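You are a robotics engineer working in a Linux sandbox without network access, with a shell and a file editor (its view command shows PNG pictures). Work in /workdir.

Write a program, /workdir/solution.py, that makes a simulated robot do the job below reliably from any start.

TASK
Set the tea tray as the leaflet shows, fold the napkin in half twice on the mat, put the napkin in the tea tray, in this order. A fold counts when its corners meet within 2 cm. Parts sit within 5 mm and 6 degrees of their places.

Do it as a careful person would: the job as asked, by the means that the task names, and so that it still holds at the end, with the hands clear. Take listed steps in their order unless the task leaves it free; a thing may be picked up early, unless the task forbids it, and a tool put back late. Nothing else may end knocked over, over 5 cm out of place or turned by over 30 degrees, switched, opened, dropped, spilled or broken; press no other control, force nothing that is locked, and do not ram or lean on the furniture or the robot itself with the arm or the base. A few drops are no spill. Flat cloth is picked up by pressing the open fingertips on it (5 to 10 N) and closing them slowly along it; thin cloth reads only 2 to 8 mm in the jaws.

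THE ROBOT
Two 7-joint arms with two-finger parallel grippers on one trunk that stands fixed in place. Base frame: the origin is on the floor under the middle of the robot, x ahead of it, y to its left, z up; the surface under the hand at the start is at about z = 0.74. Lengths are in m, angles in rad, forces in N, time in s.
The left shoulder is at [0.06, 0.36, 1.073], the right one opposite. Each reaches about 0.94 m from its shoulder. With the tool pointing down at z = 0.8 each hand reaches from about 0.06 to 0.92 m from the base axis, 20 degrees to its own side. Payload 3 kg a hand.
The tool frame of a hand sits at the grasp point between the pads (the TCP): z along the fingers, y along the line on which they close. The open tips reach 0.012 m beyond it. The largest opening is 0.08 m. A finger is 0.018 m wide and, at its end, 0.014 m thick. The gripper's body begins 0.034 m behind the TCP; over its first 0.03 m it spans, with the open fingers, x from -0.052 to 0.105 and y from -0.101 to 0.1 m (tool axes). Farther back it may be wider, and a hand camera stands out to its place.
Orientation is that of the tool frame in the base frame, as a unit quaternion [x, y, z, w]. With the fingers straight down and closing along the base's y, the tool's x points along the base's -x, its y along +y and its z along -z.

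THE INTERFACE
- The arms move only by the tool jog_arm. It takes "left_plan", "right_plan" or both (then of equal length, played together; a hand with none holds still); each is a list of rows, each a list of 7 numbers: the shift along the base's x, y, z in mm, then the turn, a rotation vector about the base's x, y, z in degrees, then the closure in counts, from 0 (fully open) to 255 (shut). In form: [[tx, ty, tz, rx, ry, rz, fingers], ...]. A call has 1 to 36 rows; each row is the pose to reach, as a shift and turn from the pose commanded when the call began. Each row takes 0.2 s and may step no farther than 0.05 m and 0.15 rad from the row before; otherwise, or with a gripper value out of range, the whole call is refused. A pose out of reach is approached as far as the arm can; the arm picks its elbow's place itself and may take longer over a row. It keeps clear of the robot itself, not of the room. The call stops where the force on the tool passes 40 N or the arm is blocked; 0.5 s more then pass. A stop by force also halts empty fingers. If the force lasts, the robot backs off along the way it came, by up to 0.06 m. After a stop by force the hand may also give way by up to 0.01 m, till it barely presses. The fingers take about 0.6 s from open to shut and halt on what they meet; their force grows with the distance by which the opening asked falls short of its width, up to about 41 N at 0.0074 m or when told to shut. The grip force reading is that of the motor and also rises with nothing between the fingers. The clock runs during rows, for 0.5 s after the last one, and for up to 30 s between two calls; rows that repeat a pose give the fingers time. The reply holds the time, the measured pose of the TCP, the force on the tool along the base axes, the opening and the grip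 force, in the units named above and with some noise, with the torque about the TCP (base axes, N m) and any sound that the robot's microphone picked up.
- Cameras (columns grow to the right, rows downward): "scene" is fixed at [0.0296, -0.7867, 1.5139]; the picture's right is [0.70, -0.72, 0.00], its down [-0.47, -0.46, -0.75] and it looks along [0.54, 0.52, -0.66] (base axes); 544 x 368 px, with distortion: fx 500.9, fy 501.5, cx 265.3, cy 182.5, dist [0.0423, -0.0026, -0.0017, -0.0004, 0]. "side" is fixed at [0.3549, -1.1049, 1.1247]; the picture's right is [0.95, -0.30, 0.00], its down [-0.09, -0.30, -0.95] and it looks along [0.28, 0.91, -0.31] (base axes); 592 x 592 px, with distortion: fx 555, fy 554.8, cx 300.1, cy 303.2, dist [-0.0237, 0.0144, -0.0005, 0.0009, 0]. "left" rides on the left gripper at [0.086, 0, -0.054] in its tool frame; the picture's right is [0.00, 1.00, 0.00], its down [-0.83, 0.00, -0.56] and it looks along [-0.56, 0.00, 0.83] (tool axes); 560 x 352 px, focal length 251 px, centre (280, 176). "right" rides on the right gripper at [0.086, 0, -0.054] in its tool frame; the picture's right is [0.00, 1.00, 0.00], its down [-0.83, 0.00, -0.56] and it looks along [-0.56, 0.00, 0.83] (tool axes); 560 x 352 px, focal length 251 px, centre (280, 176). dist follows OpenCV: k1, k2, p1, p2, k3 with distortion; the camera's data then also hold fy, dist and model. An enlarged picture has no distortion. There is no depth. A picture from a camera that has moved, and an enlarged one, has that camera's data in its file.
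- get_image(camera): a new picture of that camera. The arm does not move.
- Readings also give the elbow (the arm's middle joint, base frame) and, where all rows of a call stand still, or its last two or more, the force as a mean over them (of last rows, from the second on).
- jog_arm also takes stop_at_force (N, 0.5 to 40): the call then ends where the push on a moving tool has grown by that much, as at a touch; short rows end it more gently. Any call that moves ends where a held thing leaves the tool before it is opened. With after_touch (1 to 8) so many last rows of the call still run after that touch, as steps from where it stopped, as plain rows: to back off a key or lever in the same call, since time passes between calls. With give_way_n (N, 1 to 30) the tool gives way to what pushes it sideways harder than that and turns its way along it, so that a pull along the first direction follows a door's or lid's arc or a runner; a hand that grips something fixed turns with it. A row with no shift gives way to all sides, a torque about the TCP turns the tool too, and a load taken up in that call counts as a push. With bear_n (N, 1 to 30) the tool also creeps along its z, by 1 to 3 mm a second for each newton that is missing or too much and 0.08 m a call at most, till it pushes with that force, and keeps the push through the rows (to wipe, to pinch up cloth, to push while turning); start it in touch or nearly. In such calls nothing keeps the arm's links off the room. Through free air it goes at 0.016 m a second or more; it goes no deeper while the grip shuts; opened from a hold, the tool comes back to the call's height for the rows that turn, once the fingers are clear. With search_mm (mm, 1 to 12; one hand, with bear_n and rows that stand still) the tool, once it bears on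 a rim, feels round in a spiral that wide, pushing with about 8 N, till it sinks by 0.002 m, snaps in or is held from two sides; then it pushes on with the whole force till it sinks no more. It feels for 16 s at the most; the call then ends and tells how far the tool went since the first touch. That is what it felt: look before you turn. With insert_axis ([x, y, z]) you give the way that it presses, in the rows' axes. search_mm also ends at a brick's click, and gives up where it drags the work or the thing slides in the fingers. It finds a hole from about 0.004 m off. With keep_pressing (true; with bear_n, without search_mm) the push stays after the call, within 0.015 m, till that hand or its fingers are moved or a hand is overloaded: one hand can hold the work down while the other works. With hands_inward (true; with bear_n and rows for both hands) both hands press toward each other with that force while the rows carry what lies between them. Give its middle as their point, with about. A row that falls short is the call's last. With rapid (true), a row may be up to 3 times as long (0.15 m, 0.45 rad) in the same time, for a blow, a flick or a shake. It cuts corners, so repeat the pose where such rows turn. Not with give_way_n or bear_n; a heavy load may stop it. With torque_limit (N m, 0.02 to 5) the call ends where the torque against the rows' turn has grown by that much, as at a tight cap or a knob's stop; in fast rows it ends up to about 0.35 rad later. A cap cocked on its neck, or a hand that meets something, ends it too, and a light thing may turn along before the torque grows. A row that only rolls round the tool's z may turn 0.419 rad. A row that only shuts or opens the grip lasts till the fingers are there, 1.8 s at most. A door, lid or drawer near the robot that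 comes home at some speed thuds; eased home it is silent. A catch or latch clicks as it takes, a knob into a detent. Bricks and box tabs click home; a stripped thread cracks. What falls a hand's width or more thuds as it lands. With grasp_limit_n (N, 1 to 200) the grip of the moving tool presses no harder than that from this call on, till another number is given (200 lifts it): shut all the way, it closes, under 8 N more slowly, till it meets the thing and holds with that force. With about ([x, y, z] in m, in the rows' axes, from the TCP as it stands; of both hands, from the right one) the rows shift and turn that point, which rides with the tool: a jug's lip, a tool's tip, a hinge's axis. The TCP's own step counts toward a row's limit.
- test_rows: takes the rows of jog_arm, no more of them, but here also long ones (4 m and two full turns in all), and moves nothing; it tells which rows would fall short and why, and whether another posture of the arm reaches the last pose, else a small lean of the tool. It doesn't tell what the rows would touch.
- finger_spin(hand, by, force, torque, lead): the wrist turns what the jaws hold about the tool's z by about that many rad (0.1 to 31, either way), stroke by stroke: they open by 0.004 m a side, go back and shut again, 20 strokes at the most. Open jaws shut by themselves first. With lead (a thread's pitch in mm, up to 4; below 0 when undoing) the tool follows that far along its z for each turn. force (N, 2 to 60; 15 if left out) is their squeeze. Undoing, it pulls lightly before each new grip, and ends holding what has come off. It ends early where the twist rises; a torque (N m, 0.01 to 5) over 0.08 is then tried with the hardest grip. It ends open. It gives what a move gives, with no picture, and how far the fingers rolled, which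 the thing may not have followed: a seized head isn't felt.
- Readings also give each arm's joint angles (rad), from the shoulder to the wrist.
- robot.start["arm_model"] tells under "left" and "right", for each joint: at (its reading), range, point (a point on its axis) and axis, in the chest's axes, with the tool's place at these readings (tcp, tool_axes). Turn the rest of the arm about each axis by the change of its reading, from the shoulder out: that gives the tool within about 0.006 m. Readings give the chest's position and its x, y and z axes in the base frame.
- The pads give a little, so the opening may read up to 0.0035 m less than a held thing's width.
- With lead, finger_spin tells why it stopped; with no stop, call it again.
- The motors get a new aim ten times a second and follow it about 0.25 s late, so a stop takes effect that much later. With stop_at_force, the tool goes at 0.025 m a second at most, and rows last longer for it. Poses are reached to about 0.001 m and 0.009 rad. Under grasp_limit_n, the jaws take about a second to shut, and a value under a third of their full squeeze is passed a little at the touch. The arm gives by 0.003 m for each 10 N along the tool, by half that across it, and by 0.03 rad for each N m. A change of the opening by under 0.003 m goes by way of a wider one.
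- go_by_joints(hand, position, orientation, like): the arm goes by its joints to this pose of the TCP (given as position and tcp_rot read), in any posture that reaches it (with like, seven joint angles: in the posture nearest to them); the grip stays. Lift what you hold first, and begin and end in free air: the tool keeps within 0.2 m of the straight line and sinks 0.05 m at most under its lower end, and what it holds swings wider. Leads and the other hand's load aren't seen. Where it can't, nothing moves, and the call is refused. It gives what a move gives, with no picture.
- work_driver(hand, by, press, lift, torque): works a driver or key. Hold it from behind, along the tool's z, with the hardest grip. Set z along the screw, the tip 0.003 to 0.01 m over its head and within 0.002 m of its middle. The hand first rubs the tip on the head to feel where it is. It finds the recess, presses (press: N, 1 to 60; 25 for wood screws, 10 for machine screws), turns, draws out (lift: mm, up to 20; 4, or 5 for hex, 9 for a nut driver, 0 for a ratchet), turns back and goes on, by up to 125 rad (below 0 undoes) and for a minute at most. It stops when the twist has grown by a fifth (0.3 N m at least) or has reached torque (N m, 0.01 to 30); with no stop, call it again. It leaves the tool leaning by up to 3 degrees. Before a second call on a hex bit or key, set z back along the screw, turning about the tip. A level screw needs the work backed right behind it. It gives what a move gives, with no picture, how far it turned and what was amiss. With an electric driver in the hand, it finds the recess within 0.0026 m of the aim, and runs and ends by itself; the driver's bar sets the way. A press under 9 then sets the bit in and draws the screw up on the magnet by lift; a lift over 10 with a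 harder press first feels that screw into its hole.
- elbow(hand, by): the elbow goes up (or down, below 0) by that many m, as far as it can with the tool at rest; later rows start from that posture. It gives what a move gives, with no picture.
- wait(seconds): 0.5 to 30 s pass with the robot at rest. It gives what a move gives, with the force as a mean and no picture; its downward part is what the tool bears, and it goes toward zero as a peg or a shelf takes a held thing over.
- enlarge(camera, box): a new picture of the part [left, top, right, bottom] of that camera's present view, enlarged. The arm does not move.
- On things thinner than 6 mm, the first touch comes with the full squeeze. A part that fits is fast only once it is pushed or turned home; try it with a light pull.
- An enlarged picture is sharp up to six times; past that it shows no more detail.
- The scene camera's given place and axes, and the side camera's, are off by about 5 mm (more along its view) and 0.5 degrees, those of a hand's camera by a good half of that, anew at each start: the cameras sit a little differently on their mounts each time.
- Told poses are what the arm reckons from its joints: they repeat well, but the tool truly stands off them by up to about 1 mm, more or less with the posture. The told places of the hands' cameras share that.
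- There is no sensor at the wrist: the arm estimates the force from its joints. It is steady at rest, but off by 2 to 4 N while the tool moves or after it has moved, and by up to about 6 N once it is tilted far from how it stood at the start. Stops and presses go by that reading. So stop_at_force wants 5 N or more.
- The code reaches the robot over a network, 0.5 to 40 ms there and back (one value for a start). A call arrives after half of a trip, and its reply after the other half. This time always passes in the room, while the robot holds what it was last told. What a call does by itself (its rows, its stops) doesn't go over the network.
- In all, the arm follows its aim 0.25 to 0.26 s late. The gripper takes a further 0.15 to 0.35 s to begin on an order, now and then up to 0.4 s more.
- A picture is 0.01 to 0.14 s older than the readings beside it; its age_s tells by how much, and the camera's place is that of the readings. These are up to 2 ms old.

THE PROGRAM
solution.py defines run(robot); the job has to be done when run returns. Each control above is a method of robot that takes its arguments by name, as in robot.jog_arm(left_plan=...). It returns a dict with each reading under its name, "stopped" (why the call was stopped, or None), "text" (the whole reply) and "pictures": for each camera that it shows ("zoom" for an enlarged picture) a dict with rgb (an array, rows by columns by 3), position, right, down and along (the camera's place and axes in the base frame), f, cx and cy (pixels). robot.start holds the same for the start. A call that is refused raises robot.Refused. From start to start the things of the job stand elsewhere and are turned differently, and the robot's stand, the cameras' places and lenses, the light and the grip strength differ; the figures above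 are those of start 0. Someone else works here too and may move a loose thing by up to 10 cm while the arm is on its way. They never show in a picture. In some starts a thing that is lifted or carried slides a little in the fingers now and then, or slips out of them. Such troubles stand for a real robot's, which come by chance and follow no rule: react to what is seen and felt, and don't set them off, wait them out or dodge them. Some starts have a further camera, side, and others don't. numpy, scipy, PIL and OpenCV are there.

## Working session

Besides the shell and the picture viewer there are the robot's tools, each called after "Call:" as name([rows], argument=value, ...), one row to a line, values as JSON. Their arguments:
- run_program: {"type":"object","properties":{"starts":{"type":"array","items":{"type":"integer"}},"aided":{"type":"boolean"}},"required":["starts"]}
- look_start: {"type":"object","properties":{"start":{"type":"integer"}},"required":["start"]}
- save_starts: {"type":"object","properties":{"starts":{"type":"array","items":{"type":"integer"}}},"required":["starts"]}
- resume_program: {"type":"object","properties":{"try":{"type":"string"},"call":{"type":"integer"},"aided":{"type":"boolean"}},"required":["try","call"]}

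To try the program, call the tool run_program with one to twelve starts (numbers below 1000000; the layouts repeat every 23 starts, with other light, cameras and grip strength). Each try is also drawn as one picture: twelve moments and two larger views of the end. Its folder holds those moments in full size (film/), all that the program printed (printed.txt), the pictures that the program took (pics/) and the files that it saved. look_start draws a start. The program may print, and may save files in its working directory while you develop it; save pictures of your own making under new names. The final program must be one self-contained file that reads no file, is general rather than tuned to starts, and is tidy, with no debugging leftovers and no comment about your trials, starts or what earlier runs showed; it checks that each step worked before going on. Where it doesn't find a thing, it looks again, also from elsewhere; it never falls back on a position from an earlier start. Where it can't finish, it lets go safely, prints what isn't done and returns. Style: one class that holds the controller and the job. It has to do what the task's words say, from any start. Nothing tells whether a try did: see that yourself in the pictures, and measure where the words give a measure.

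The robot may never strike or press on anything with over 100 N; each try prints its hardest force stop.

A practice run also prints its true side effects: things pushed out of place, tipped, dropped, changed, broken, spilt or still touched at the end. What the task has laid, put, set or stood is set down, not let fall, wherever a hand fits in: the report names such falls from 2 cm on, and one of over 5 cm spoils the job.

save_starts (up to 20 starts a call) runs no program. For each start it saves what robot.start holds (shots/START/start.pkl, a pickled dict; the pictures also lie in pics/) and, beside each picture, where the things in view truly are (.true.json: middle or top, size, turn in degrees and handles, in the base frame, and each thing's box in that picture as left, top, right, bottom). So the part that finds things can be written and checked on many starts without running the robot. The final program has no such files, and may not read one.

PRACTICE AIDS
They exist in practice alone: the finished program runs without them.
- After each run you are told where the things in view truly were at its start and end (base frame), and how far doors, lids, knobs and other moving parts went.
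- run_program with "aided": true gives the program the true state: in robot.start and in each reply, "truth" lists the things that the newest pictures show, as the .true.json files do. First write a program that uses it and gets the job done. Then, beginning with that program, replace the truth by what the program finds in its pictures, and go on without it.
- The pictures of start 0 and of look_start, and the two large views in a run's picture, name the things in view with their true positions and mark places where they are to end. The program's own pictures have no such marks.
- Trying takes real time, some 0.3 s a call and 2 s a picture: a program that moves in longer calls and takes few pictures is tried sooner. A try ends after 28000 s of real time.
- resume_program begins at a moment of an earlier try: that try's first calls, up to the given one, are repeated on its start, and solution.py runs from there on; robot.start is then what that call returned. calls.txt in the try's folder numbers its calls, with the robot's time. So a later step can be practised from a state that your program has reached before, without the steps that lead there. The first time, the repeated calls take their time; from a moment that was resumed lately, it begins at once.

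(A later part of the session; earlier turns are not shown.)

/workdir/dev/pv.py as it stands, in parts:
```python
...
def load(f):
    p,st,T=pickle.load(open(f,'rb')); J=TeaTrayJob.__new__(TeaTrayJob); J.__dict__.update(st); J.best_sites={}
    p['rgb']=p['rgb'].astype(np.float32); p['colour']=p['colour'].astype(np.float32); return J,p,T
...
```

```bash
cd /workdir; cat src/6_cloth_see.py src/7_cloth.py
```

```text
    # ---------------------------------------------------------------- seeing the napkin

    def flatten(self, picture, centre, half):
        """The picture laid on the mat: where it shows the napkin, and how red that is there."""
        points = self.plane(centre, (half, half), CELL, CLOTH_Z)
        shows = self.sample(picture, self.napkin_pixels(picture), points)
        red = self.sample(picture, np.clip(picture["colour"][..., 0] + 0.1, 0, 0.9), points)
        return dict(points=points[..., :2], layers=np.dstack([shows, red]))

    def look_at_napkin(self, hands=HANDS, height=0.48):
        """A view of the whole napkin from above, with its outline and the corners that lie clear."""
        for attempt in range(6):
            if not len(self.napkin):
                self.search(attempt)
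                continue
            middle = (self.napkin.min(0) + self.napkin.max(0)) / 2
            ring = unit(np.arange(0, 360, 15))
            cover = self.napkin[np.argmax(self.napkin @ ring.T, 0)] + (0.05 + 0.02 * attempt) * ring
            cloth = self.flatten(self.view(hands, middle, cover, height + 0.025 * attempt), middle, 0.4)
            shows = cloth["layers"][..., 0]
            pieces = self.blobs((shows > 0.5) & (self.room(at_height(cloth["points"], 0.78), ["tray"]) > 0.004), 1500)
            self.napkin = cloth["points"][pieces[0]][::40] if pieces else np.zeros((0, 2))
            if not pieces:
                continue
            if attempt >= 2 or not (self.morph(pieces[0], cv2.MORPH_DILATE, 3) & np.isnan(shows)).any():
                return self.describe(cloth, ndimage.binary_fill_holes(pieces[0]))
        raise RuntimeError("the napkin was not found")

    def describe(self, cloth, mask):
        shows = cloth["layers"][..., 0]
        shows[...] = np.where(np.isnan(shows), np.nan, mask)
        cloth.update(inside=cloth["points"][mask], area=mask.sum() * CELL ** 2, tips=self.tips(cloth))
        corners = [self.fit_corner(cloth, *tip) for tip in cloth["tips"]]
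        cloth["corners"] = []
        for corner in sorted(corners, key=lambda corner: -corner["score"]):
            if corner["score"] > 0.55 and all(length(corner["at"] - other["at"]) > 0.02 for other in cloth["corners"]):
                cloth["corners"].append(corner)
        return cloth

    @staticmethod
    def quad(cloth):
        """The four points of the outline that span the most, anticlockwise: place, way into the cloth and score as a corner."""
        inside = cloth["inside"]
        hull = cv2.convexHull(inside.astype(np.float32))[:, 0].astype(float)
        cross = np.outer(hull[:, 0], hull[:, 1]) - np.outer(hull[:, 1], hull[:, 0])
        triangles = cross[:, :, None] + cross[None] + cross.T[:, None]
        i, j = np.unravel_index(np.argmax(triangles.max(2) - triangles.min(2)), cross.shape)
        result = []
        for tip in hull[[i, triangles[i, j].argmin(), j, triangles[i, j].argmax()]]:
            near = [corner for corner in cloth["corners"] if length(corner["at"] - tip) < 0.14 * (corner["score"] - 0.45)]
            inward = normed(inside[length(inside - tip) < 0.04].mean(0) - tip)
            result.append(dict(near[0], inward=normed(near[0]["edges"].sum(0))) if near else dict(at=tip, inward=inward, score=0.4))
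        return result

    def tips(self, cloth):
        """The points at which the outline juts out, each with the direction that leads into the cloth."""
        shows, radius = cloth["layers"][..., 0], int(0.024 / CELL)
        mask = shows > 0.5
        disc = cv2.getStructuringElement(cv2.MORPH_ELLIPSE, (2 * radius + 1,) * 2) / (np.pi * radius ** 2)
        share = cv2.filter2D(np.nan_to_num(shows), -1, disc)
        rim = mask & ~self.morph(mask, cv2.MORPH_ERODE, 1) & (share < 0.4)
        inside, tips = cloth["points"][mask], []
        for point in cloth["points"][rim][np.argsort(share[rim])]:
            if all(length(point - tip) > 0.025 for tip, _ in tips):
                tips.append((point, normed(inside[length(inside - point) < 0.04].mean(0) - point)))
        return tips[:12]

    @staticmethod
    def read(cloth, points):
        """The view's layers at points of the mat, given as rows by columns."""
        cells = ((points - cloth["points"][0, 0]) / CELL).astype(np.float32)
        return cv2.remap(cloth["layers"], cells[..., 1], cells[..., 0], cv2.INTER_LINEAR, borderValue=(np.nan,) * 4)

    @staticmethod
    def plaid(material):
        """How red the napkin is at these places, measured from its white corner."""
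        white = np.clip(0.5 + (PLAID / 6 - abs(wrap(material - PLAID / 6, 0, PLAID))) / 0.003, 0, 1)
        return (1 - 0.7 * white[..., 0]) * (1 - 0.7 * white[..., 1])

    def fit_patch(self, cloth, place, offsets, red, inside, stages):
        """Moves a patch, given as offsets from a place (x, y, angle), to where it fits best: (score, place)."""
        known = np.isfinite(inside)
        plain = inside > 0.5
        red = normed(red[plain] - red[plain].mean())
        for reach, swing in stages:
            places = place + np.stack(grid(*[np.linspace(-r, r, 7) for r in (*np.broadcast_to(reach, 2), swing)]), -1)
            places[:, :2] = place[:2] + (places[:, :2] - place[:2]) @ axes(place[2])
            points = places[:, None, :2] + offsets[:, :1] * unit(places[:, 2])[:, None] + offsets[:, 1:] * unit(places[:, 2] + 90)[:, None]
            shows, seen = np.moveaxis(self.read(cloth, points), -1, 0)
            seen = np.nan_to_num(seen[:, plain], nan=0.45)
            wrong = np.nan_to_num(abs(shows - inside), nan=0.3)
            scores = normed(seen - seen.mean(1, keepdims=True)) @ red - wrong[:, plain].mean(1)
            if (known & ~plain).any():
                scores -= 0.8 * wrong[:, known & ~plain].mean(1)
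            place = places[np.argmax(scores)]
        return scores.max(), place

    def fit_corner(self, cloth, tip, inward):
        """The napkin's corner that fits a tip best: its place, its two edges and where in the plaid they begin."""
        steps = np.r_[-0.009, -0.006, -0.003, np.arange(0.002, 0.047, 0.003)]
        offsets = np.stack(grid(steps, steps), -1)
        inside = (offsets > 0).all(1).astype(float)
        fits = []
        for begins in itertools.product((0, PLAID / 3), repeat=2):
            fits.append((*self.fit_patch(cloth, vec(*tip, heading(inward) - 45), offsets, self.plaid(offsets + begins), inside,
                                         ((0.006, 21), (0.002, 6))), begins))
        score, place, begins = max(fits, key=lambda fit: fit[0])
        return dict(score=score, at=place[:2], edges=axes(place[2]), begins=vec(*begins))

    def fit_plaid(self, cloth, place, begins, along, across, reach):
        """Moves a place (x, y, angle) that stands for a corner of the plaid till the checks in a box beside it fit."""
        offsets = np.stack(grid(np.arange(*along, 0.003), np.arange(*across, 0.003)), -1)
        return self.fit_patch(cloth, place, offsets, self.plaid(offsets + begins), np.ones(len(offsets)),
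                              ((reach, 9), (0.003, 3), (0.001, 1)))

    @staticmethod
    def next_corner(begins, steps=1):
        """Where in the plaid the edges begin at the corner that comes so many steps later, anticlockwise."""
        for _ in range(steps % 4):
            begins = vec(begins[1], PLAID / 3 - begins[0])
        return begins

    def border(self, cloth, start, way):
        """The point at which a strip that leads that way from the start leaves the cloth."""
        along, aside = np.arange(0, 0.07, 0.0005), np.linspace(-0.012, 0.012, 9)
        strip = start + aside[:, None, None] * unit(way + 90) + along[:, None] * unit(way)
        return start + 0.0005 * np.median(np.nansum(self.read(cloth, strip)[..., 0], 1)) * unit(way)

    def middles(self, cloth):
        """The middles of opposite edges that lie flat, found by counting the checks from a clear corner.

        Each entry holds both middles (x, y, the edge's direction) and where in the plaid the first edge begins.
        """
        found = []
        for corner, back in itertools.product([tip for tip in self.quad(cloth) if tip["score"] > 0.8], (0, 1)):
            begins, places = self.next_corner(corner["begins"], -back), [vec(*corner["at"], heading(corner["edges"][0]) - 90 * back)]
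            for along, across in [(checks * (1 - 2 * back), 0) for checks in (1.0, 2.0, 2.0)] + [(0, 2.0)] * 5:
                score, place = self.fit_plaid(cloth, placed(places[-1], (along * PLAID, across * PLAID, 0)), begins, (-0.03, 0.03),
                                              (-0.042, -0.006) if across else (0.006, 0.042), 0.006)
                if score < 0.6:
                    break
                places.append(place)
            else:
                pair = places[3], places[-1] + vec(0, 0, 180)
                misses = [length(self.border(cloth, placed(place, (0, 0.03, 0))[:2], place[2] - 90) - place[:2]) for place in pair]
                central = length((pair[0] + pair[1])[:2] / 2 - cloth["inside"].mean(0)) < 0.028
                if central and max(misses) < 0.0045 and all(length(place[:2] - other[0][:2]) > 0.05 for place in pair for other in found):
                    found.append((*pair, begins))
        return found

    def read_fold(self, cloth, fold):
        """Measures a folded napkin, given roughly which way its fold faces and how its top layer's plaid begins.

        Returns None if it hasn't that shape. Else the fold gains, for the left end, the middle and the right end
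        of the open edge: the top layer's places there, and the gaps (along, aside) to the layer under it.
        """
        tips = np.array([tip["at"] for tip in self.quad(cloth)])
        tips = np.roll(tips, -np.argmax(tips @ unit(fold["facing"] + 45)), 0)
        sides = np.roll(tips, -1, 0) - tips
        if (abs(length(sides) - np.tile([NAPKIN / 2, fold["long"]], 2)) > 0.045).any():
            return None
        facing = heading(sides[3] - sides[1] + (sides[2] - sides[0]) @ axes(90)) - 90
        frame, tops, gaps, scores, widths = axes(facing), [], [], [], []
        for index, side in ((1, 1), (2, -1)):
            inner = tips[index] + vec(0.03, -0.03 * side) @ frame
            outer = self.border(cloth, inner, facing + 180) + self.border(cloth, inner, facing + 90 * side) - inner
            score, top = self.fit_plaid(cloth, vec(*(outer + vec(0.01, -0.008 * side) @ frame), facing + 90 * (index - 2)),
                                        self.next_corner(fold["begins"], index - 2), (0.004, 0.046), (0.004, 0.046), 0.012)
            own = top[2] - 90 * (index - 2)
            inner = top[:2] + vec(0.022, -0.022 * side) @ axes(own)
            gaps.append([(length(self.border(cloth, inner, own + turn) - inner) - 0.023) * sign for turn, sign in ((180, -1), (90 * side, side))])
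            widths.append(2 * (self.border(cloth, top[:2] + vec(0.125, -0.045 * side) @ frame, facing) - top[:2]) @ frame[0] - NAPKIN)
            tops.append(top[:2])
            scores.append(score)
        _, middle = self.fit_plaid(cloth, vec(*np.mean(tops, 0), facing - 90), self.next_corner(fold["begins"], -1),
                                   (-0.033, 0.033), (0.004, 0.04), 0.011)
        inner = middle[:2] + 0.022 * frame[0]
        aside = gaps[0][1] + gaps[1][1]
        gaps.insert(1, [0.023 - length(self.border(cloth, inner, facing + 180) - inner), aside])
        tops.insert(1, middle[:2])
        return dict(fold, facing=facing, tops=np.array(tops), gaps=np.array(gaps), widths=vec(*widths), scores=vec(*scores), cloth=cloth)


    # ---------------------------------------------------------------- planning a lay

    def assignments(self, name):
        """The ways to give the holds of a lay to the hands."""
        return [(self.tray_hand,)] if name == "carry" else list(itertools.permutations(HANDS, len(LAYS[name]["holds"])))

    @staticmethod
    def handy(hand, xy, yaw):
        """The yaw, taken round to where the wrist has its range at that place."""
        return wrap(yaw, heading(xy - SHOULDER[hand][:2]) - 45 * SIDE[hand])

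    @staticmethod
    def crowding(room, wanted=0.015):
        return 20 * np.maximum(wanted - room, 0) + 200 * np.maximum(min(wanted, 0) - room, 0)

    def pinches(self, name, hold, hand, grips, wanted=0.015):
        """The poses, by flip and tilt, in which the hand can take the grips (x, y, yaw), and what each costs."""
        lay, xy = LAYS[name], grips[..., None, None, :2]
        tilts, flips = vec(*lay["tilts"][hold]), vec(*lay["flips"])[:, None]
        yaw = self.handy(hand, xy, grips[..., None, None, 2] + flips)
        poses = pose(xy, PINCH_Z, yaw, tilts[:, None] * unit(yaw), lay["opening"])
        return poses, self.crowding(self.slack({hand: poses}), wanted) + 0.0002 * ((tilts - tilts[0]) ** 2 + flips)

    def footprint(self, name, sites):
        """Points of the napkin as it lies after the lay at these sites."""
        back, front, half = LAYS[name]["covers"]
        x, y = grid(np.linspace(back, front, 5), np.linspace(-half, half, 5))
        return placed(sites[..., None, :], np.c_[x, y, 0 * x])[..., :2]

    def sites(self, name):
        """The best frames (x, y, yaw) for a lay, with their costs: on the mat, clear of things, good for the next grips."""
        lay = LAYS[name]
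        to_end = (-np.mean(lay["covers"][:2]), 0, 0)
        if name == "carry":
            return placed(placed(self.tray, [[*COMPARTMENT, turn] for turn in (90, -90)]), to_end), np.zeros(2)
        if name not in self.best_sites:
            x, y, yaw = grid(np.linspace(-0.12, 0.08, 11), np.linspace(-0.15, 0.15, 11), np.arange(0, 360, 15))
            sites = placed(placed(self.mat, np.c_[x, y, yaw]), to_end)
            cloth = self.footprint(name, sites)
            overhang = np.maximum((abs((cloth - self.mat[:2]) @ axes(self.mat[2]).T) - self.mat_half).max(-1) + 0.015, 0)
            off_table = np.maximum(self.table[0] - cloth, cloth - self.table[1]).max(-1)
            room = np.minimum(self.room(at_height(cloth, CLOTH_Z + 0.01)), -off_table).min(-1)
            costs = ((6 if lay["exact"] else 2) * (overhang.max(-1) + 3 * overhang.mean(-1))
                     + 0.5 * self.crowding(room, 0.04) + 0.3 * np.hypot(x, y))
            best = np.argsort(costs)[:1500]
            sites, costs = sites[best], costs[best] + self.strain(name, sites[best])
            best = np.argsort(costs)[:600]
            sites, costs = sites[best], costs[best]
            costs += 1.5 * np.concatenate([self.ease(lay["then"][0], placed(some[:, None], lay["then"][1:]))
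                                           for some in np.array_split(sites, 12)])
            best = np.argsort(costs)[:200]
            self.best_sites[name] = sites[best], costs[best] - self.strain(name, sites[best])
        return self.best_sites[name]

    def strain(self, name, sites):
        """What the hardest end of the lay's way costs the hands at each site."""
        lay, costs = LAYS[name], {}
        ends = vec(lay["way"][0], lay["way"][-1])
        for (hold, (aside, yaw)), hand in itertools.product(enumerate(lay["holds"]), HANDS):
            places = placed(sites[:, None, None], [(x, aside, yaw) for x in ends[:, 0]])
            yaws = self.handy(hand, places[..., :2], places[..., 2] + vec(*lay["flips"])[:, None])
            costs[hold, hand] = self.leaned(hand, pose(places, ends[:, 1], yaws), lay["tilts"][hold][:1])[1].max(-1).min(-1)
        return np.min([sum(costs[pair] for pair in enumerate(hands)) for hands in self.assignments(name)], 0)

    def ease(self, name, grips):
        """What it costs to take each of these sets of grips with room to spare."""
        return np.min([self.first_poses(name, hands, grips, 0.028)[1].min((-1, -2)) for hands in self.assignments(name)], 0)

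    def leaned(self, hand, poses, tilts):
        """The poses, each with the lean that suits it best, and what they cost; near the mat level tips are best."""
        along = [tilt * unit(poses[..., 3]) for tilt in tilts]
        outward = normed(poses[..., :2] - SHOULDER[hand][:2])
        leans = np.stack(along + [along[0] + angle * outward for angle in (12, 22, 32, 44)], -2)
        options = pose(poses[..., None, :2], poses[..., None, 2], poses[..., None, 3], leans, 0)
        uneven = abs((leans * unit(options[..., 3] + 90)).sum(-1)) * (options[..., 2] < 0.78)
        costs = self.crowding(self.slack({hand: options})) + 0.0001 * length(leans - along[0][..., None, :]) ** 2 + 0.02 * uneven
        return pick_along(options, costs.argmin(-1)), costs.min(-1)

    def plan_lay(self, name, choices):
        """The best of the choices (cost, grips) for a lay: its site and each hand's poses from the pinch on; or None."""
        lay, options = LAYS[name], []
        if not choices:
            return None
        sites, site_costs = self.sites(name)
        for (cost, grips), hands in itertools.product(choices, self.assignments(name)):
            starts, start_costs = self.first_poses(name, hands, grips)
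            if start_costs.min() > 1.2:
                continue
            swing = wrap(sites[:, 2] - 90 - heading(grips[-1, :2] - grips[0, :2])) if len(hands) == 2 else 0 * site_costs
            totals, ways = (cost + site_costs + 2e-5 * swing ** 2)[:, None, None] + start_costs, []
            for hold, hand in enumerate(hands):
                aside, yaw = lay["holds"][hold]
                aside = np.sign(aside) * min(abs(aside), length(grips[0, :2] - grips[-1, :2]) / 2 + lay["widen"])
                places = placed(sites[:, None], [(x, aside, yaw) for x, _ in lay["way"]])[:, None]
                twist = wrap(sites[:, 2] + yaw - grips[hold, 2] - swing)
                first = starts[hand][:, 0, 3] if hold == 0 else starts[hand][0, :, 3]
                yaws = (first + (swing + twist)[:, None])[..., None]
                if len(hands) == 1:
                    yaws = self.handy(hand, places[..., -1:, :2], yaws)
                way, costs = self.leaned(hand, pose(places, vec(*lay["way"])[:, 1], yaws), lay["tilts"][hold])
                totals = totals + np.expand_dims(costs.max(-1), 2 - hold)
                ways.append(way)
            if len(hands) == 2:
                room = self.slack(dict(zip(hands, (ways[0][:, :, None], ways[1][:, None]))))
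                totals += self.crowding(room.min(-1), 0.008)
            else:
                totals -= 0.4 * SIDE[hands[0]] * (sites[:, 1, None, None] + grips[0, 1])
            for site, *flips in np.transpose(np.unravel_index(np.argsort(totals, None)[:8], totals.shape)):
                options.append((totals[(site, *flips)], sites[site], grips,
                                {hand: [starts[hand][tuple(flips)], *ways[hold][site, flips[hold]]] for hold, hand in enumerate(hands)}))
        plans = []
        for cost, site, grips, ways in sorted(options, key=lambda option: option[0])[:16]:
            ways = self.lifted(name, ways)
            rows = self.rows({hand: way[0] for hand, way in ways.items()}, ways, 0.1, 30)
            idle = {OTHER[hand]: self.aside(OTHER[hand], own) for hand, own in rows.items() if len(rows) == 1}
            cost += self.crowding(self.slack({**rows, **idle}).min(), 0.005)
            plans.append(dict(cost=cost, site=site, grips=grips, ways=ways, idle=idle, done=False))
        return min((plan for plan in plans if plan["cost"] < 7), key=lambda plan: plan["cost"], default=None)

    def first_poses(self, name, hands, grips, wanted=0.015):
        """The best poses for taking the grips, and their costs, by the flip of the first hand and of the second."""
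        poses, costs = {}, 0
        for hold, hand in enumerate(hands):
            own, own_costs = self.pinches(name, hold, hand, grips[..., hold, :], wanted)
            others = (-3, -1) if hold == 0 else (-4, -2)
            poses[hand] = np.expand_dims(own, (others[0] - 1, others[1] - 1))
            costs = costs + np.expand_dims(own_costs, others)
        shape = (*costs.shape[:-2], -1)
        together = self.crowding(self.between(*(self.arm(hand, own) for hand, own in poses.items())), 0.004) if len(hands) == 2 else 0
        poses = {hand: np.broadcast_to(own, (*costs.shape, 7)).reshape(*shape, 7) for hand, own in poses.items()}
        costs = (costs + together).reshape(shape)
        return {hand: pick_along(own, costs.argmin(-1)) for hand, own in poses.items()}, costs.min(-1)

    def lifted(self, name, ways):
        """The ways with the poses that lead from the pinch up to where the napkin hangs, turning about the hands' middle."""
        ends = np.array([way[:2] for way in ways.values()])
        middles, spans = ends[..., :2].mean(0), ends[0, :, :2] - ends[-1, :, :2]
        swing = wrap(heading(spans[1]) - heading(spans[0]))
        shares = vec(0, 0, 0.2, 0.4, 0.6, 0.8)
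        heights = vec(0.2, 0.9, 1, 1, 1, 1) if LAYS[name]["exact"] else vec(0.1, 0.4, 0.7, 0.9, 1, 1)
        line = np.interp(shares, (0, 1), length(spans))[:, None] * unit(heading(spans[0]) + shares * swing)
        result = {}
        for hold, (hand, way) in enumerate(ways.items()):
            xy = middles[0] + shares[:, None] * (middles[1] - middles[0]) + (0.5 - hold) * line
            poses = pose(xy, way[0][2] + heights * (way[1][2] - way[0][2]), way[0][3] + shares * (way[1][3] - way[0][3]))
            result[hand] = np.array([way[0], *self.leaned(hand, poses, [way[0][4:6] @ unit(way[0][3])])[0], *way[1:]])
        return result
```

```bash
cd /workdir; cat dev/build.sh dev/c1.py dev/x7.py dev/x9.py dev/tr.py dev/ex.sh dev/mkres.py; cat dev/fo.sh dev/sum.sh
```

```text
#!/bin/bash
cd /workdir; cat src/[0-8]*.py > dev/clean.py; cat dev/clean.py dev/tail.py "$@" > solution.py; python3 -c "import ast;ast.parse(open('solution.py').read())"; wc -l dev/clean.py
CLOTH_LOG=False
for _name in 'halve quarter stow lay pinch let_go offset stroke recentre part_layers'.split(): _trace(_name)
def _truth(s,tag):
    t=_T.get('napkin')
    if not t: return
    c=np.array(t['own_corners'])[:,:2]; d=np.sort([length(c[i]-c[j]) for i in range(4) for j in range(i)])
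    _log('           FOLD',tag,'dists',(1000*d).round().astype(int).tolist(),'open',t['lies_open'],'mid',t['centre'][:2])
_look=TeaTrayJob.look_at_napkin
def _look2(s,*a,**k):
    _stack.append('look'); c=_look(s,*a,**k); _stack.pop(); q=s.quad(c); P=np.array([k['at'] for k in q])
    _log(f"{s.now['time']:6.1f} #{s._calls}   LOOK p{_n[0]} area {c['area']/NAPKIN**2:.2f}",*[f"{k['score']:.2f}" for k in q],(1000*length(P-np.roll(P,1,0))).astype(int),(1000*length(P[:2]-P[2:])).astype(int)); _truth(s,''); return c
TeaTrayJob.look_at_napkin=_look2
_rf=TeaTrayJob.read_fold
def _rf2(s,c,f):
    r=_rf(s,c,f); pickle.dump({k:f[k] for k in('facing','begins','long')},open(f'fold{_n[0]:03d}.pkl','wb')); t=_T.get('napkin')
    if r is None: _log('           READ none'); return r
    tr=''
    if t:
        C=np.array(t['own_corners'])[:,:2]; fr=axes(r['facing'])
        tr=[(1000*(C[length(C-top)<.06]-top)@fr.T).round().astype(int).tolist() for top in r['tops'][::2]]
    _log('           READ',(1000*r['gaps']).round().astype(int).tolist(),'w',(1000*r['widths']).round().astype(int).tolist(),r['scores'].round(2),'true',tr); return r
TeaTrayJob.read_fold=_rf2
_plan=TeaTrayJob.plan_lay
def _plan2(s,name,ch):
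    pl=_plan(s,name,ch)
    if pl: _log(f"           PLAN {name} cost {pl['cost']:.2f} site {_fmt(pl['site'])}",*[f"{h[0]} {w[0][:2].round(3)} {w[0][3]:.0f}>{w[-1][3]:.0f} t{w[0][4:6]@unit(w[0][3]):.0f} L{length(w[:,4:6]).max():.0f}" for h,w in pl['ways'].items()])
    elif ch: _log('           NOPLAN',name,len(ch))
    return pl
TeaTrayJob.plan_lay=_plan2
_call3=TeaTrayJob.call
def _call4(s,control,**k):
    if control in('go_by_joints','elbow'): b=s.now[k['hand']+'_joint angles']
    r=_call3(s,control,**k)
    if control in('go_by_joints','elbow'): _log('           JOINTS',control,k['hand'],np.round(b,1).tolist(),np.round(s.now[k['hand']+'_joint angles'],1).tolist(),r['stopped'])
    if 'leant' in r['text'] and r['stopped']: _log('           ELBOWS',s.now['left_elbow'],s.now['right_elbow'],s.wall)
    return r
TeaTrayJob.call=_call4
def _run(s):
    s.survey(); s.place_napkin()
TeaTrayJob.run=_run
_c5=TeaTrayJob.call
def _c6(s,control,**k):
    if s.now['time']>CAP and control=='enlarge': raise RuntimeError('cap')
    return _c5(s,control,**k)
TeaTrayJob.call=_c6
CAP=520
def _shot(s,tag,cams=('scene',),at=None,half=.17):
    for cam in cams:
        if cam in HANDS:
            raw=s.call('get_image',camera=cam)['pictures'][cam]
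        else:
            if cam not in _CAM:
                try: _CAM[cam]=s.call('get_image',camera=cam)['pictures'][cam]
                except s.robot.Refused: continue
            c=_CAM[cam]; l=np.array([c['right'],c['down'],c['along']])@(at-vec(*c['position'])); u=l[:2]/l[2]*c['f']+[c['cx'],c['cy']]; r=half/l[2]*c['f']; H,W=np.shape(c['rgb'])[:2]
            raw=s.call('enlarge',camera=cam,box=np.r_[np.maximum(u-r,0),np.minimum(u+r,[W,H])].astype(int).tolist())['pictures']['zoom']
        _V[0]+=1; cv2.imwrite(f'v{_V[0]:02d}_{tag}_{cam}.png',np.asarray(raw['rgb'])[...,::-1])
_CAM={}; _V=[0]
def _corners(tag,facing):
    C=np.array(_T['napkin']['own_corners']); d=max(length(a-b) for a in C for b in C); d2=max(length((a-b)[:2]) for a in C for b in C)
    _log('NOTE',tag,'max3',round(1000*d),'max2',round(1000*d2),np.c_[1000*(C-C.mean(0))[:,:2]@axes(facing).T,1000*(C[:,2]-.743)].round().astype(int).tolist())
def _carry(s,fold,depth,opening,sweep=1.,lean=0,force=7,along=0.,W=False):
    cloth=s.look_at_napkin(); fold=s.read_fold(cloth,fold) or dict(fold,cloth=cloth); facing=fold['facing']; f=unit(facing); _corners('before',facing)
    nose=s.border(cloth,cloth['inside'].mean(0)+.04*f+along*unit(facing+90),facing)
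    hand=s.tray_hand
    yaws=[float(s.handy(hand,nose,facing+(0 if W else 90)+k)) for k in(0,180)]
    P=np.array([pose(nose-(depth if W else depth-opening/2000)*f,PINCH_Z,y,lean*f,opening) for y in yaws]); down=P[np.argmax(s.slack({hand:P}))]
    s.travel({hand:shifted(down,z=.095),OTHER[hand]:s.rest(OTHER[hand])},low=.86)
    near=s.flatten(s.picture(hand),nose,.2); down=shifted(down,s.border(near,nose-.03*f,facing)-nose)
    s.move({hand:[s.skimming(down,.05),s.skimming(down,.014)]},.1); s.touch(hand,s.skimming(down,-.003)[2],5)
    shares=np.r_[0,np.linspace(0,1,10),1,1,1]
    s.play({hand:shifted(s.aim[hand],-shares[:,None]*f*sweep*opening/2000*(not W),opening=(1-shares)*opening)},bear_n=force,insert_axis=[0,0,-1],grasp_limit_n=200)
    w=[s.width(hand)]; g=s.aim[hand].copy(); g[4:6]=0; _corners('shut',facing)
    s.move({hand:[shifted(g,z=.015)]},.03); w.append(s.width(hand)); _shot(s,'up15',[hand])
    L=.165-depth*(not W)
    s.move({hand:[shifted(g,-.06*f,.1),shifted(g,-.17*f,.21)]},.08); w.append(s.width(hand)); _shot(s,'hang',['scene','side'],s.aim[hand][:3]-.08*UP,.14); _corners('hang',facing)
    s.move({hand:[shifted(g,-.19*f,L+.01),shifted(g,-.13*f,L-.045),shifted(g,-.04*f,.032),shifted(g,0*f,.010)]},.07); w.append(s.width(hand))
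    s.let_go([hand],.5*opening/1000*f*(not W),False)
    _log('NOTE trial',depth,opening,sweep,lean,force,along,W,'widths',w)
    return fold
def _run(s):
    _restore(s); fold=s._fold
    for a in TRIALS: fold=_carry(s,fold,*a)
    s.look_at_napkin(); _corners('end',fold['facing'])
TeaTrayJob.run=_run
def _carry4(s,fold,depth,opening,tilt=0,lift=.26,drag=.03,gap=.001):
    cloth=s.look_at_napkin(); tips=np.array([t['at'] for t in s.quad(cloth)]); C=np.array(_T['napkin']['own_corners'])[:,:2].mean(0)
    tip=tips[np.argmin(length(tips-C))]; f=normed(tip-cloth['inside'].mean(0)); facing=float(heading(f)); _corners('before',facing)
    tip=cloth['inside'][np.argmax(cloth['inside']@f)]; tip=C+((tip-C)@f)*f
    P={h:np.array([pose(tip-depth*f,PINCH_Z,float(s.handy(h,tip,facing+k)),-tilt*f,opening) for k in(0,180)]) for h in HANDS}
    hand=s.tray_hand; down=P[hand][np.argmax(s.slack({hand:P[hand]}))]
    s.travel({hand:shifted(down,z=.095),OTHER[hand]:s.rest(OTHER[hand])},low=.86)
    s.move({hand:[s.skimming(down,.05),s.skimming(down,.012)]},.1); s.touch(hand,s.skimming(down,gap)[2],5)
    shares=np.r_[0,np.linspace(0,1,10),1,1,1]
    s.play({hand:shifted(s.aim[hand],opening=(1-shares)*opening)},grasp_limit_n=200)
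    w=[s.width(hand)]; g=s.aim[hand].copy(); _corners('shut',facing)
    s.move({hand:[shifted(g,z=.015)]},.03); w.append(s.width(hand)); _shot(s,'up15',[hand])
    L=.233-depth; g[4:6]=0; T=shifted(g,SHIFT)
    s.move({hand:[shifted(g,-.06*f,.12),shifted(g,-.19*f,lift)]},.1); w.append(s.width(hand)); _shot(s,'hang',['scene'],s.aim[hand][:3]-.1*UP,.15); _corners('hang',facing)
    s.move({hand:[shifted(T,-(L+drag)*f,L+.015),shifted(T,-(L+drag-.08)*f,L-.06)]},.08); _shot(s,'land',['scene'],s.aim[hand][:3]-.08*UP,.15)
    s.move({hand:[shifted(T,-.04*f,.035),shifted(T,0*f,.008)]},.08); w.append(s.width(hand))
    s.let_go([hand],0*f,False)
    _log('NOTE trial4',depth,opening,tilt,'widths',w)
    return dict(fold,facing=facing)
SHIFT=vec(0,0)
def _run(s):
    _restore(s); fold=s._fold
    for fn,*a in TRIALS: fold=fn(s,fold,*a)
    s.look_at_napkin(); _corners('end',fold['facing'])
TeaTrayJob.run=_run
TRIALS=[(_carry4,.024,70),(_carry4,.018,60)]
#!/bin/bash
cd /workdir; d=$(ls -d runs/* | tail -1); n=$(basename $d | cut -d_ -f1); s=${d##*start}
grep -E 'NOTE|Error|stopped|READ' $d/log.txt | cut -c1-200; dev/show.sh ${1:-4} ${2:-0.7} 'v*.png'; cd dev; cp a.png b.png; python3 looks.py $n ${3:-5} $s; python3 -c "
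import cv2,numpy as np
a,b=cv2.imread('a.png'),cv2.imread('b.png'); w=max(a.shape[1],b.shape[1]); cv2.imwrite('a.png',np.vstack([np.pad(i,((0,0),(0,w-i.shape[1]),(0,0))) for i in(b,a)]))"
import sys,pickle,glob,base64,zlib
S=[]
for a in sys.argv[1:]:
    run,s,n=a.split(':'); fs=sorted(glob.glob(f'/workdir/runs/{run}_start{s}/p*look.pkl'))
    f=fs[int(n)] if n.startswith('-') else glob.glob(f'/workdir/runs/{run}_start{s}/p{int(n):03d}_*.pkl')[0]
    p,st,T=pickle.load(open(f,'rb')); st['_tag']=a; g=glob.glob(f.rsplit('/',1)[0]+'/fold'+f.split('/p')[-1][:3]+'.pkl'); st['_fold']=pickle.load(open(g[0],'rb')) if g else None
    S.append(st); print(f'{run}_start{s}',st['_calls'],st['now']['time'])
open('/workdir/dev/states.py','w').write('''
import base64,zlib
_STATES=pickle.loads(zlib.decompress(base64.b64decode(%r)))
def _restore(s):
    st=min(_STATES,key=lambda st:sum(length(vec(*st['now'][h+'_position'])-s.now[h+'_position']) for h in HANDS)+.001*abs(st['now']['time']-s.now['time']))
    s.__dict__.update({k:v for k,v in st.items() if k!='now'}); _log('RESUMED',st['_tag'],st['now']['time'],s.now['time']); return st['_tag']
'''%base64.b64encode(zlib.compress(pickle.dumps(S))))
#!/bin/bash
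# fo.sh RUN starts : log from the first 'first' plan on
r=$1; shift
for s in "$@"; do echo "== $s"; awk '/PLAN first/{p=1} p' /workdir/runs/${r}_start$s/log.txt | grep -E 'LOOK|READ|PLAN|FOLD|stopped|leant|-> pinch|offset None|Error|NOTE|g[2-4][0-9]\.' | sed -E 's/; the commanded.*//; s/  +/ /g; s/[lr]\[[^]]*\] F\[[^]]*\] //g; s/ mid.*//; s/ open [0-9.]+//; s/ g[0-9.]+//g; s/ true .*//; s/#[0-9]+ //; s/LOOK (p[0-9]+) area ([0-9.]+).*/\1 \2/; s/FOLD dists//; s/, /,/g; s/site \[[^,]*,[^,]*,([-0-9]+)[^]]*\]/@\1/; s/ ?\[ ?-?0\.[0-9]+ +-?0\.[0-9 ]*\]//g; s/w0\.00/w/g; s/-> pinch //' | awk '/^ *[0-9.]+ p[0-9]/{printf "\n%s",$0;next} {printf "%s",$0}' | cut -c1-330; echo; done
#!/bin/bash
# sum.sh RUN START
grep -E 'LOOK|READ|HANG|JOINTS|leant|PLAN|stopped|pinch (False)|offset None|Error|END|blocked|short|FOLD' /workdir/runs/$1_start$2/log.txt | grep -v ' lay \[' | sed -E 's/; the commanded.*//; s/  +/ /g; s/F\[[^]]*\] //g' | cut -c1-${3:-170}
```

```bash
cd /workdir; python3 -c "import mujoco" 2>&1 | tail -1; python3 - <<'E'
import json,glob,numpy as np
for s in range(23):
    T={}
    for f in glob.glob(f'shots/{s}/pics/*.true.json'):
        d=json.load(open(f))
        for t in (d if isinstance(d,list) else d.get('things',d)):
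            T[t['name']]=t
    if s==0: print({k:list(v) for k,v in T.items()})
    tr=[v for k,v in T.items() if 'tray' in k]; m=[v for k,v in T.items() if 'mat' in k]; l=[v for k,v in T.items() if 'leaf' in k]
    f=lambda v:(np.round(v[0].get('centre',v[0].get('top',v[0].get('middle')))[:2],2).tolist(),v[0].get('yaw',v[0].get('turn'))) if v else None
    print(s,f(tr),f(m),f(l))
E
```

```text
{'tea tray': ['name', 'top', 'size', 'yaw'], 'tea caddy': ['name', 'centre', 'size', 'yaw', 'tilt', 'foot_top_z', 'box'], 'sugar tin': ['name', 'centre', 'size', 'yaw', 'tilt', 'foot_top_z', 'box'], 'milk powder tin': ['name', 'centre', 'size', 'yaw', 'tilt', 'foot_top_z', 'box'], 'enamel cup': ['name', 'centre', 'size', 'yaw', 'tilt', 'foot_top_z', 'box'], 'napkin': ['name', 'centre', 'corners', 'top_z', 'own_corners', 'lies_open', 'box'], 'mat': ['name', 'top', 'size', 'yaw'], 'tea tray leaflet': ['name', 'centre', 'size', 'yaw', 'tilt', 'foot_top_z', 'box']}
0 ([0.56, -0.45], 28.0) ([0.57, 0.04], -90.0) ([0.92, -0.06], -87.0)
1 ([0.68, 0.49], -78.0) ([0.73, -0.04], 90.0) ([0.38, 0.02], 91.0)
2 ([0.7, 0.42], -26.0) ([0.73, -0.1], 90.0) ([0.42, -0.03], 91.0)
3 ([0.48, -0.41], 165.0) None ([0.74, 0.06], -95.0)
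4 ([0.71, 0.34], 105.0) ([0.73, -0.1], 90.0) ([0.38, 0.06], 93.0)
5 ([0.68, 0.39], 179.0) None ([0.39, -0.01], 98.0)
6 ([0.59, -0.35], 167.0) ([0.52, 0.1], -90.0) ([0.86, -0.03], -93.0)
7 ([0.68, 0.39], 73.0) ([0.73, -0.04], 90.0) ([0.39, -0.02], 93.0)
8 ([0.7, 0.42], -45.0) ([0.73, -0.1], 90.0) ([0.39, 0.07], 92.0)
9 ([0.55, -0.36], -162.0) ([0.52, 0.1], -90.0) ([0.85, -0.03], -99.0)
10 ([0.68, -0.36], -83.0) ([0.67, 0.04], -90.0) ([1.0, -0.2], -94.0)
11 ([0.59, -0.41], 172.0) ([0.52, 0.1], -90.0) ([0.87, 0.04], -88.0)
12 ([0.58, -0.43], 173.0) ([0.47, 0.04], -90.0) ([0.8, -0.04], -92.0)
13 ([0.8, 0.35], -158.0) ([0.78, -0.14], 90.0) ([0.44, 0.02], 88.0)
14 ([0.66, -0.39], -84.0) ([0.67, 0.04], -90.0) ([1.0, -0.15], -95.0)
15 ([0.65, -0.42], 161.0) ([0.57, 0.04], -90.0) ([0.91, -0.06], -90.0)
16 ([0.7, 0.46], -111.0) ([0.73, -0.04], 90.0) ([0.38, 0.14], 88.0)
17 ([0.67, 0.32], -9.0) ([0.73, -0.14], 90.0) ([0.4, -0.07], 83.0)
18 ([0.69, 0.45], -68.0) ([0.73, -0.04], 90.0) ([0.37, 0.1], 90.0)
19 ([0.68, 0.31], -62.0) ([0.73, -0.2], 90.0) ([0.37, -0.06], 89.0)
20 ([0.68, 0.26], 28.0) ([0.73, -0.2], 90.0) ([0.37, -0.14], 89.0)
21 ([0.72, 0.34], 158.0) ([0.73, -0.14], 90.0) ([0.42, -0.07], 88.0)
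22 ([0.75, 0.41], -82.0) ([0.73, -0.1], 90.0) ([0.39, -0.08], 89.0)
```

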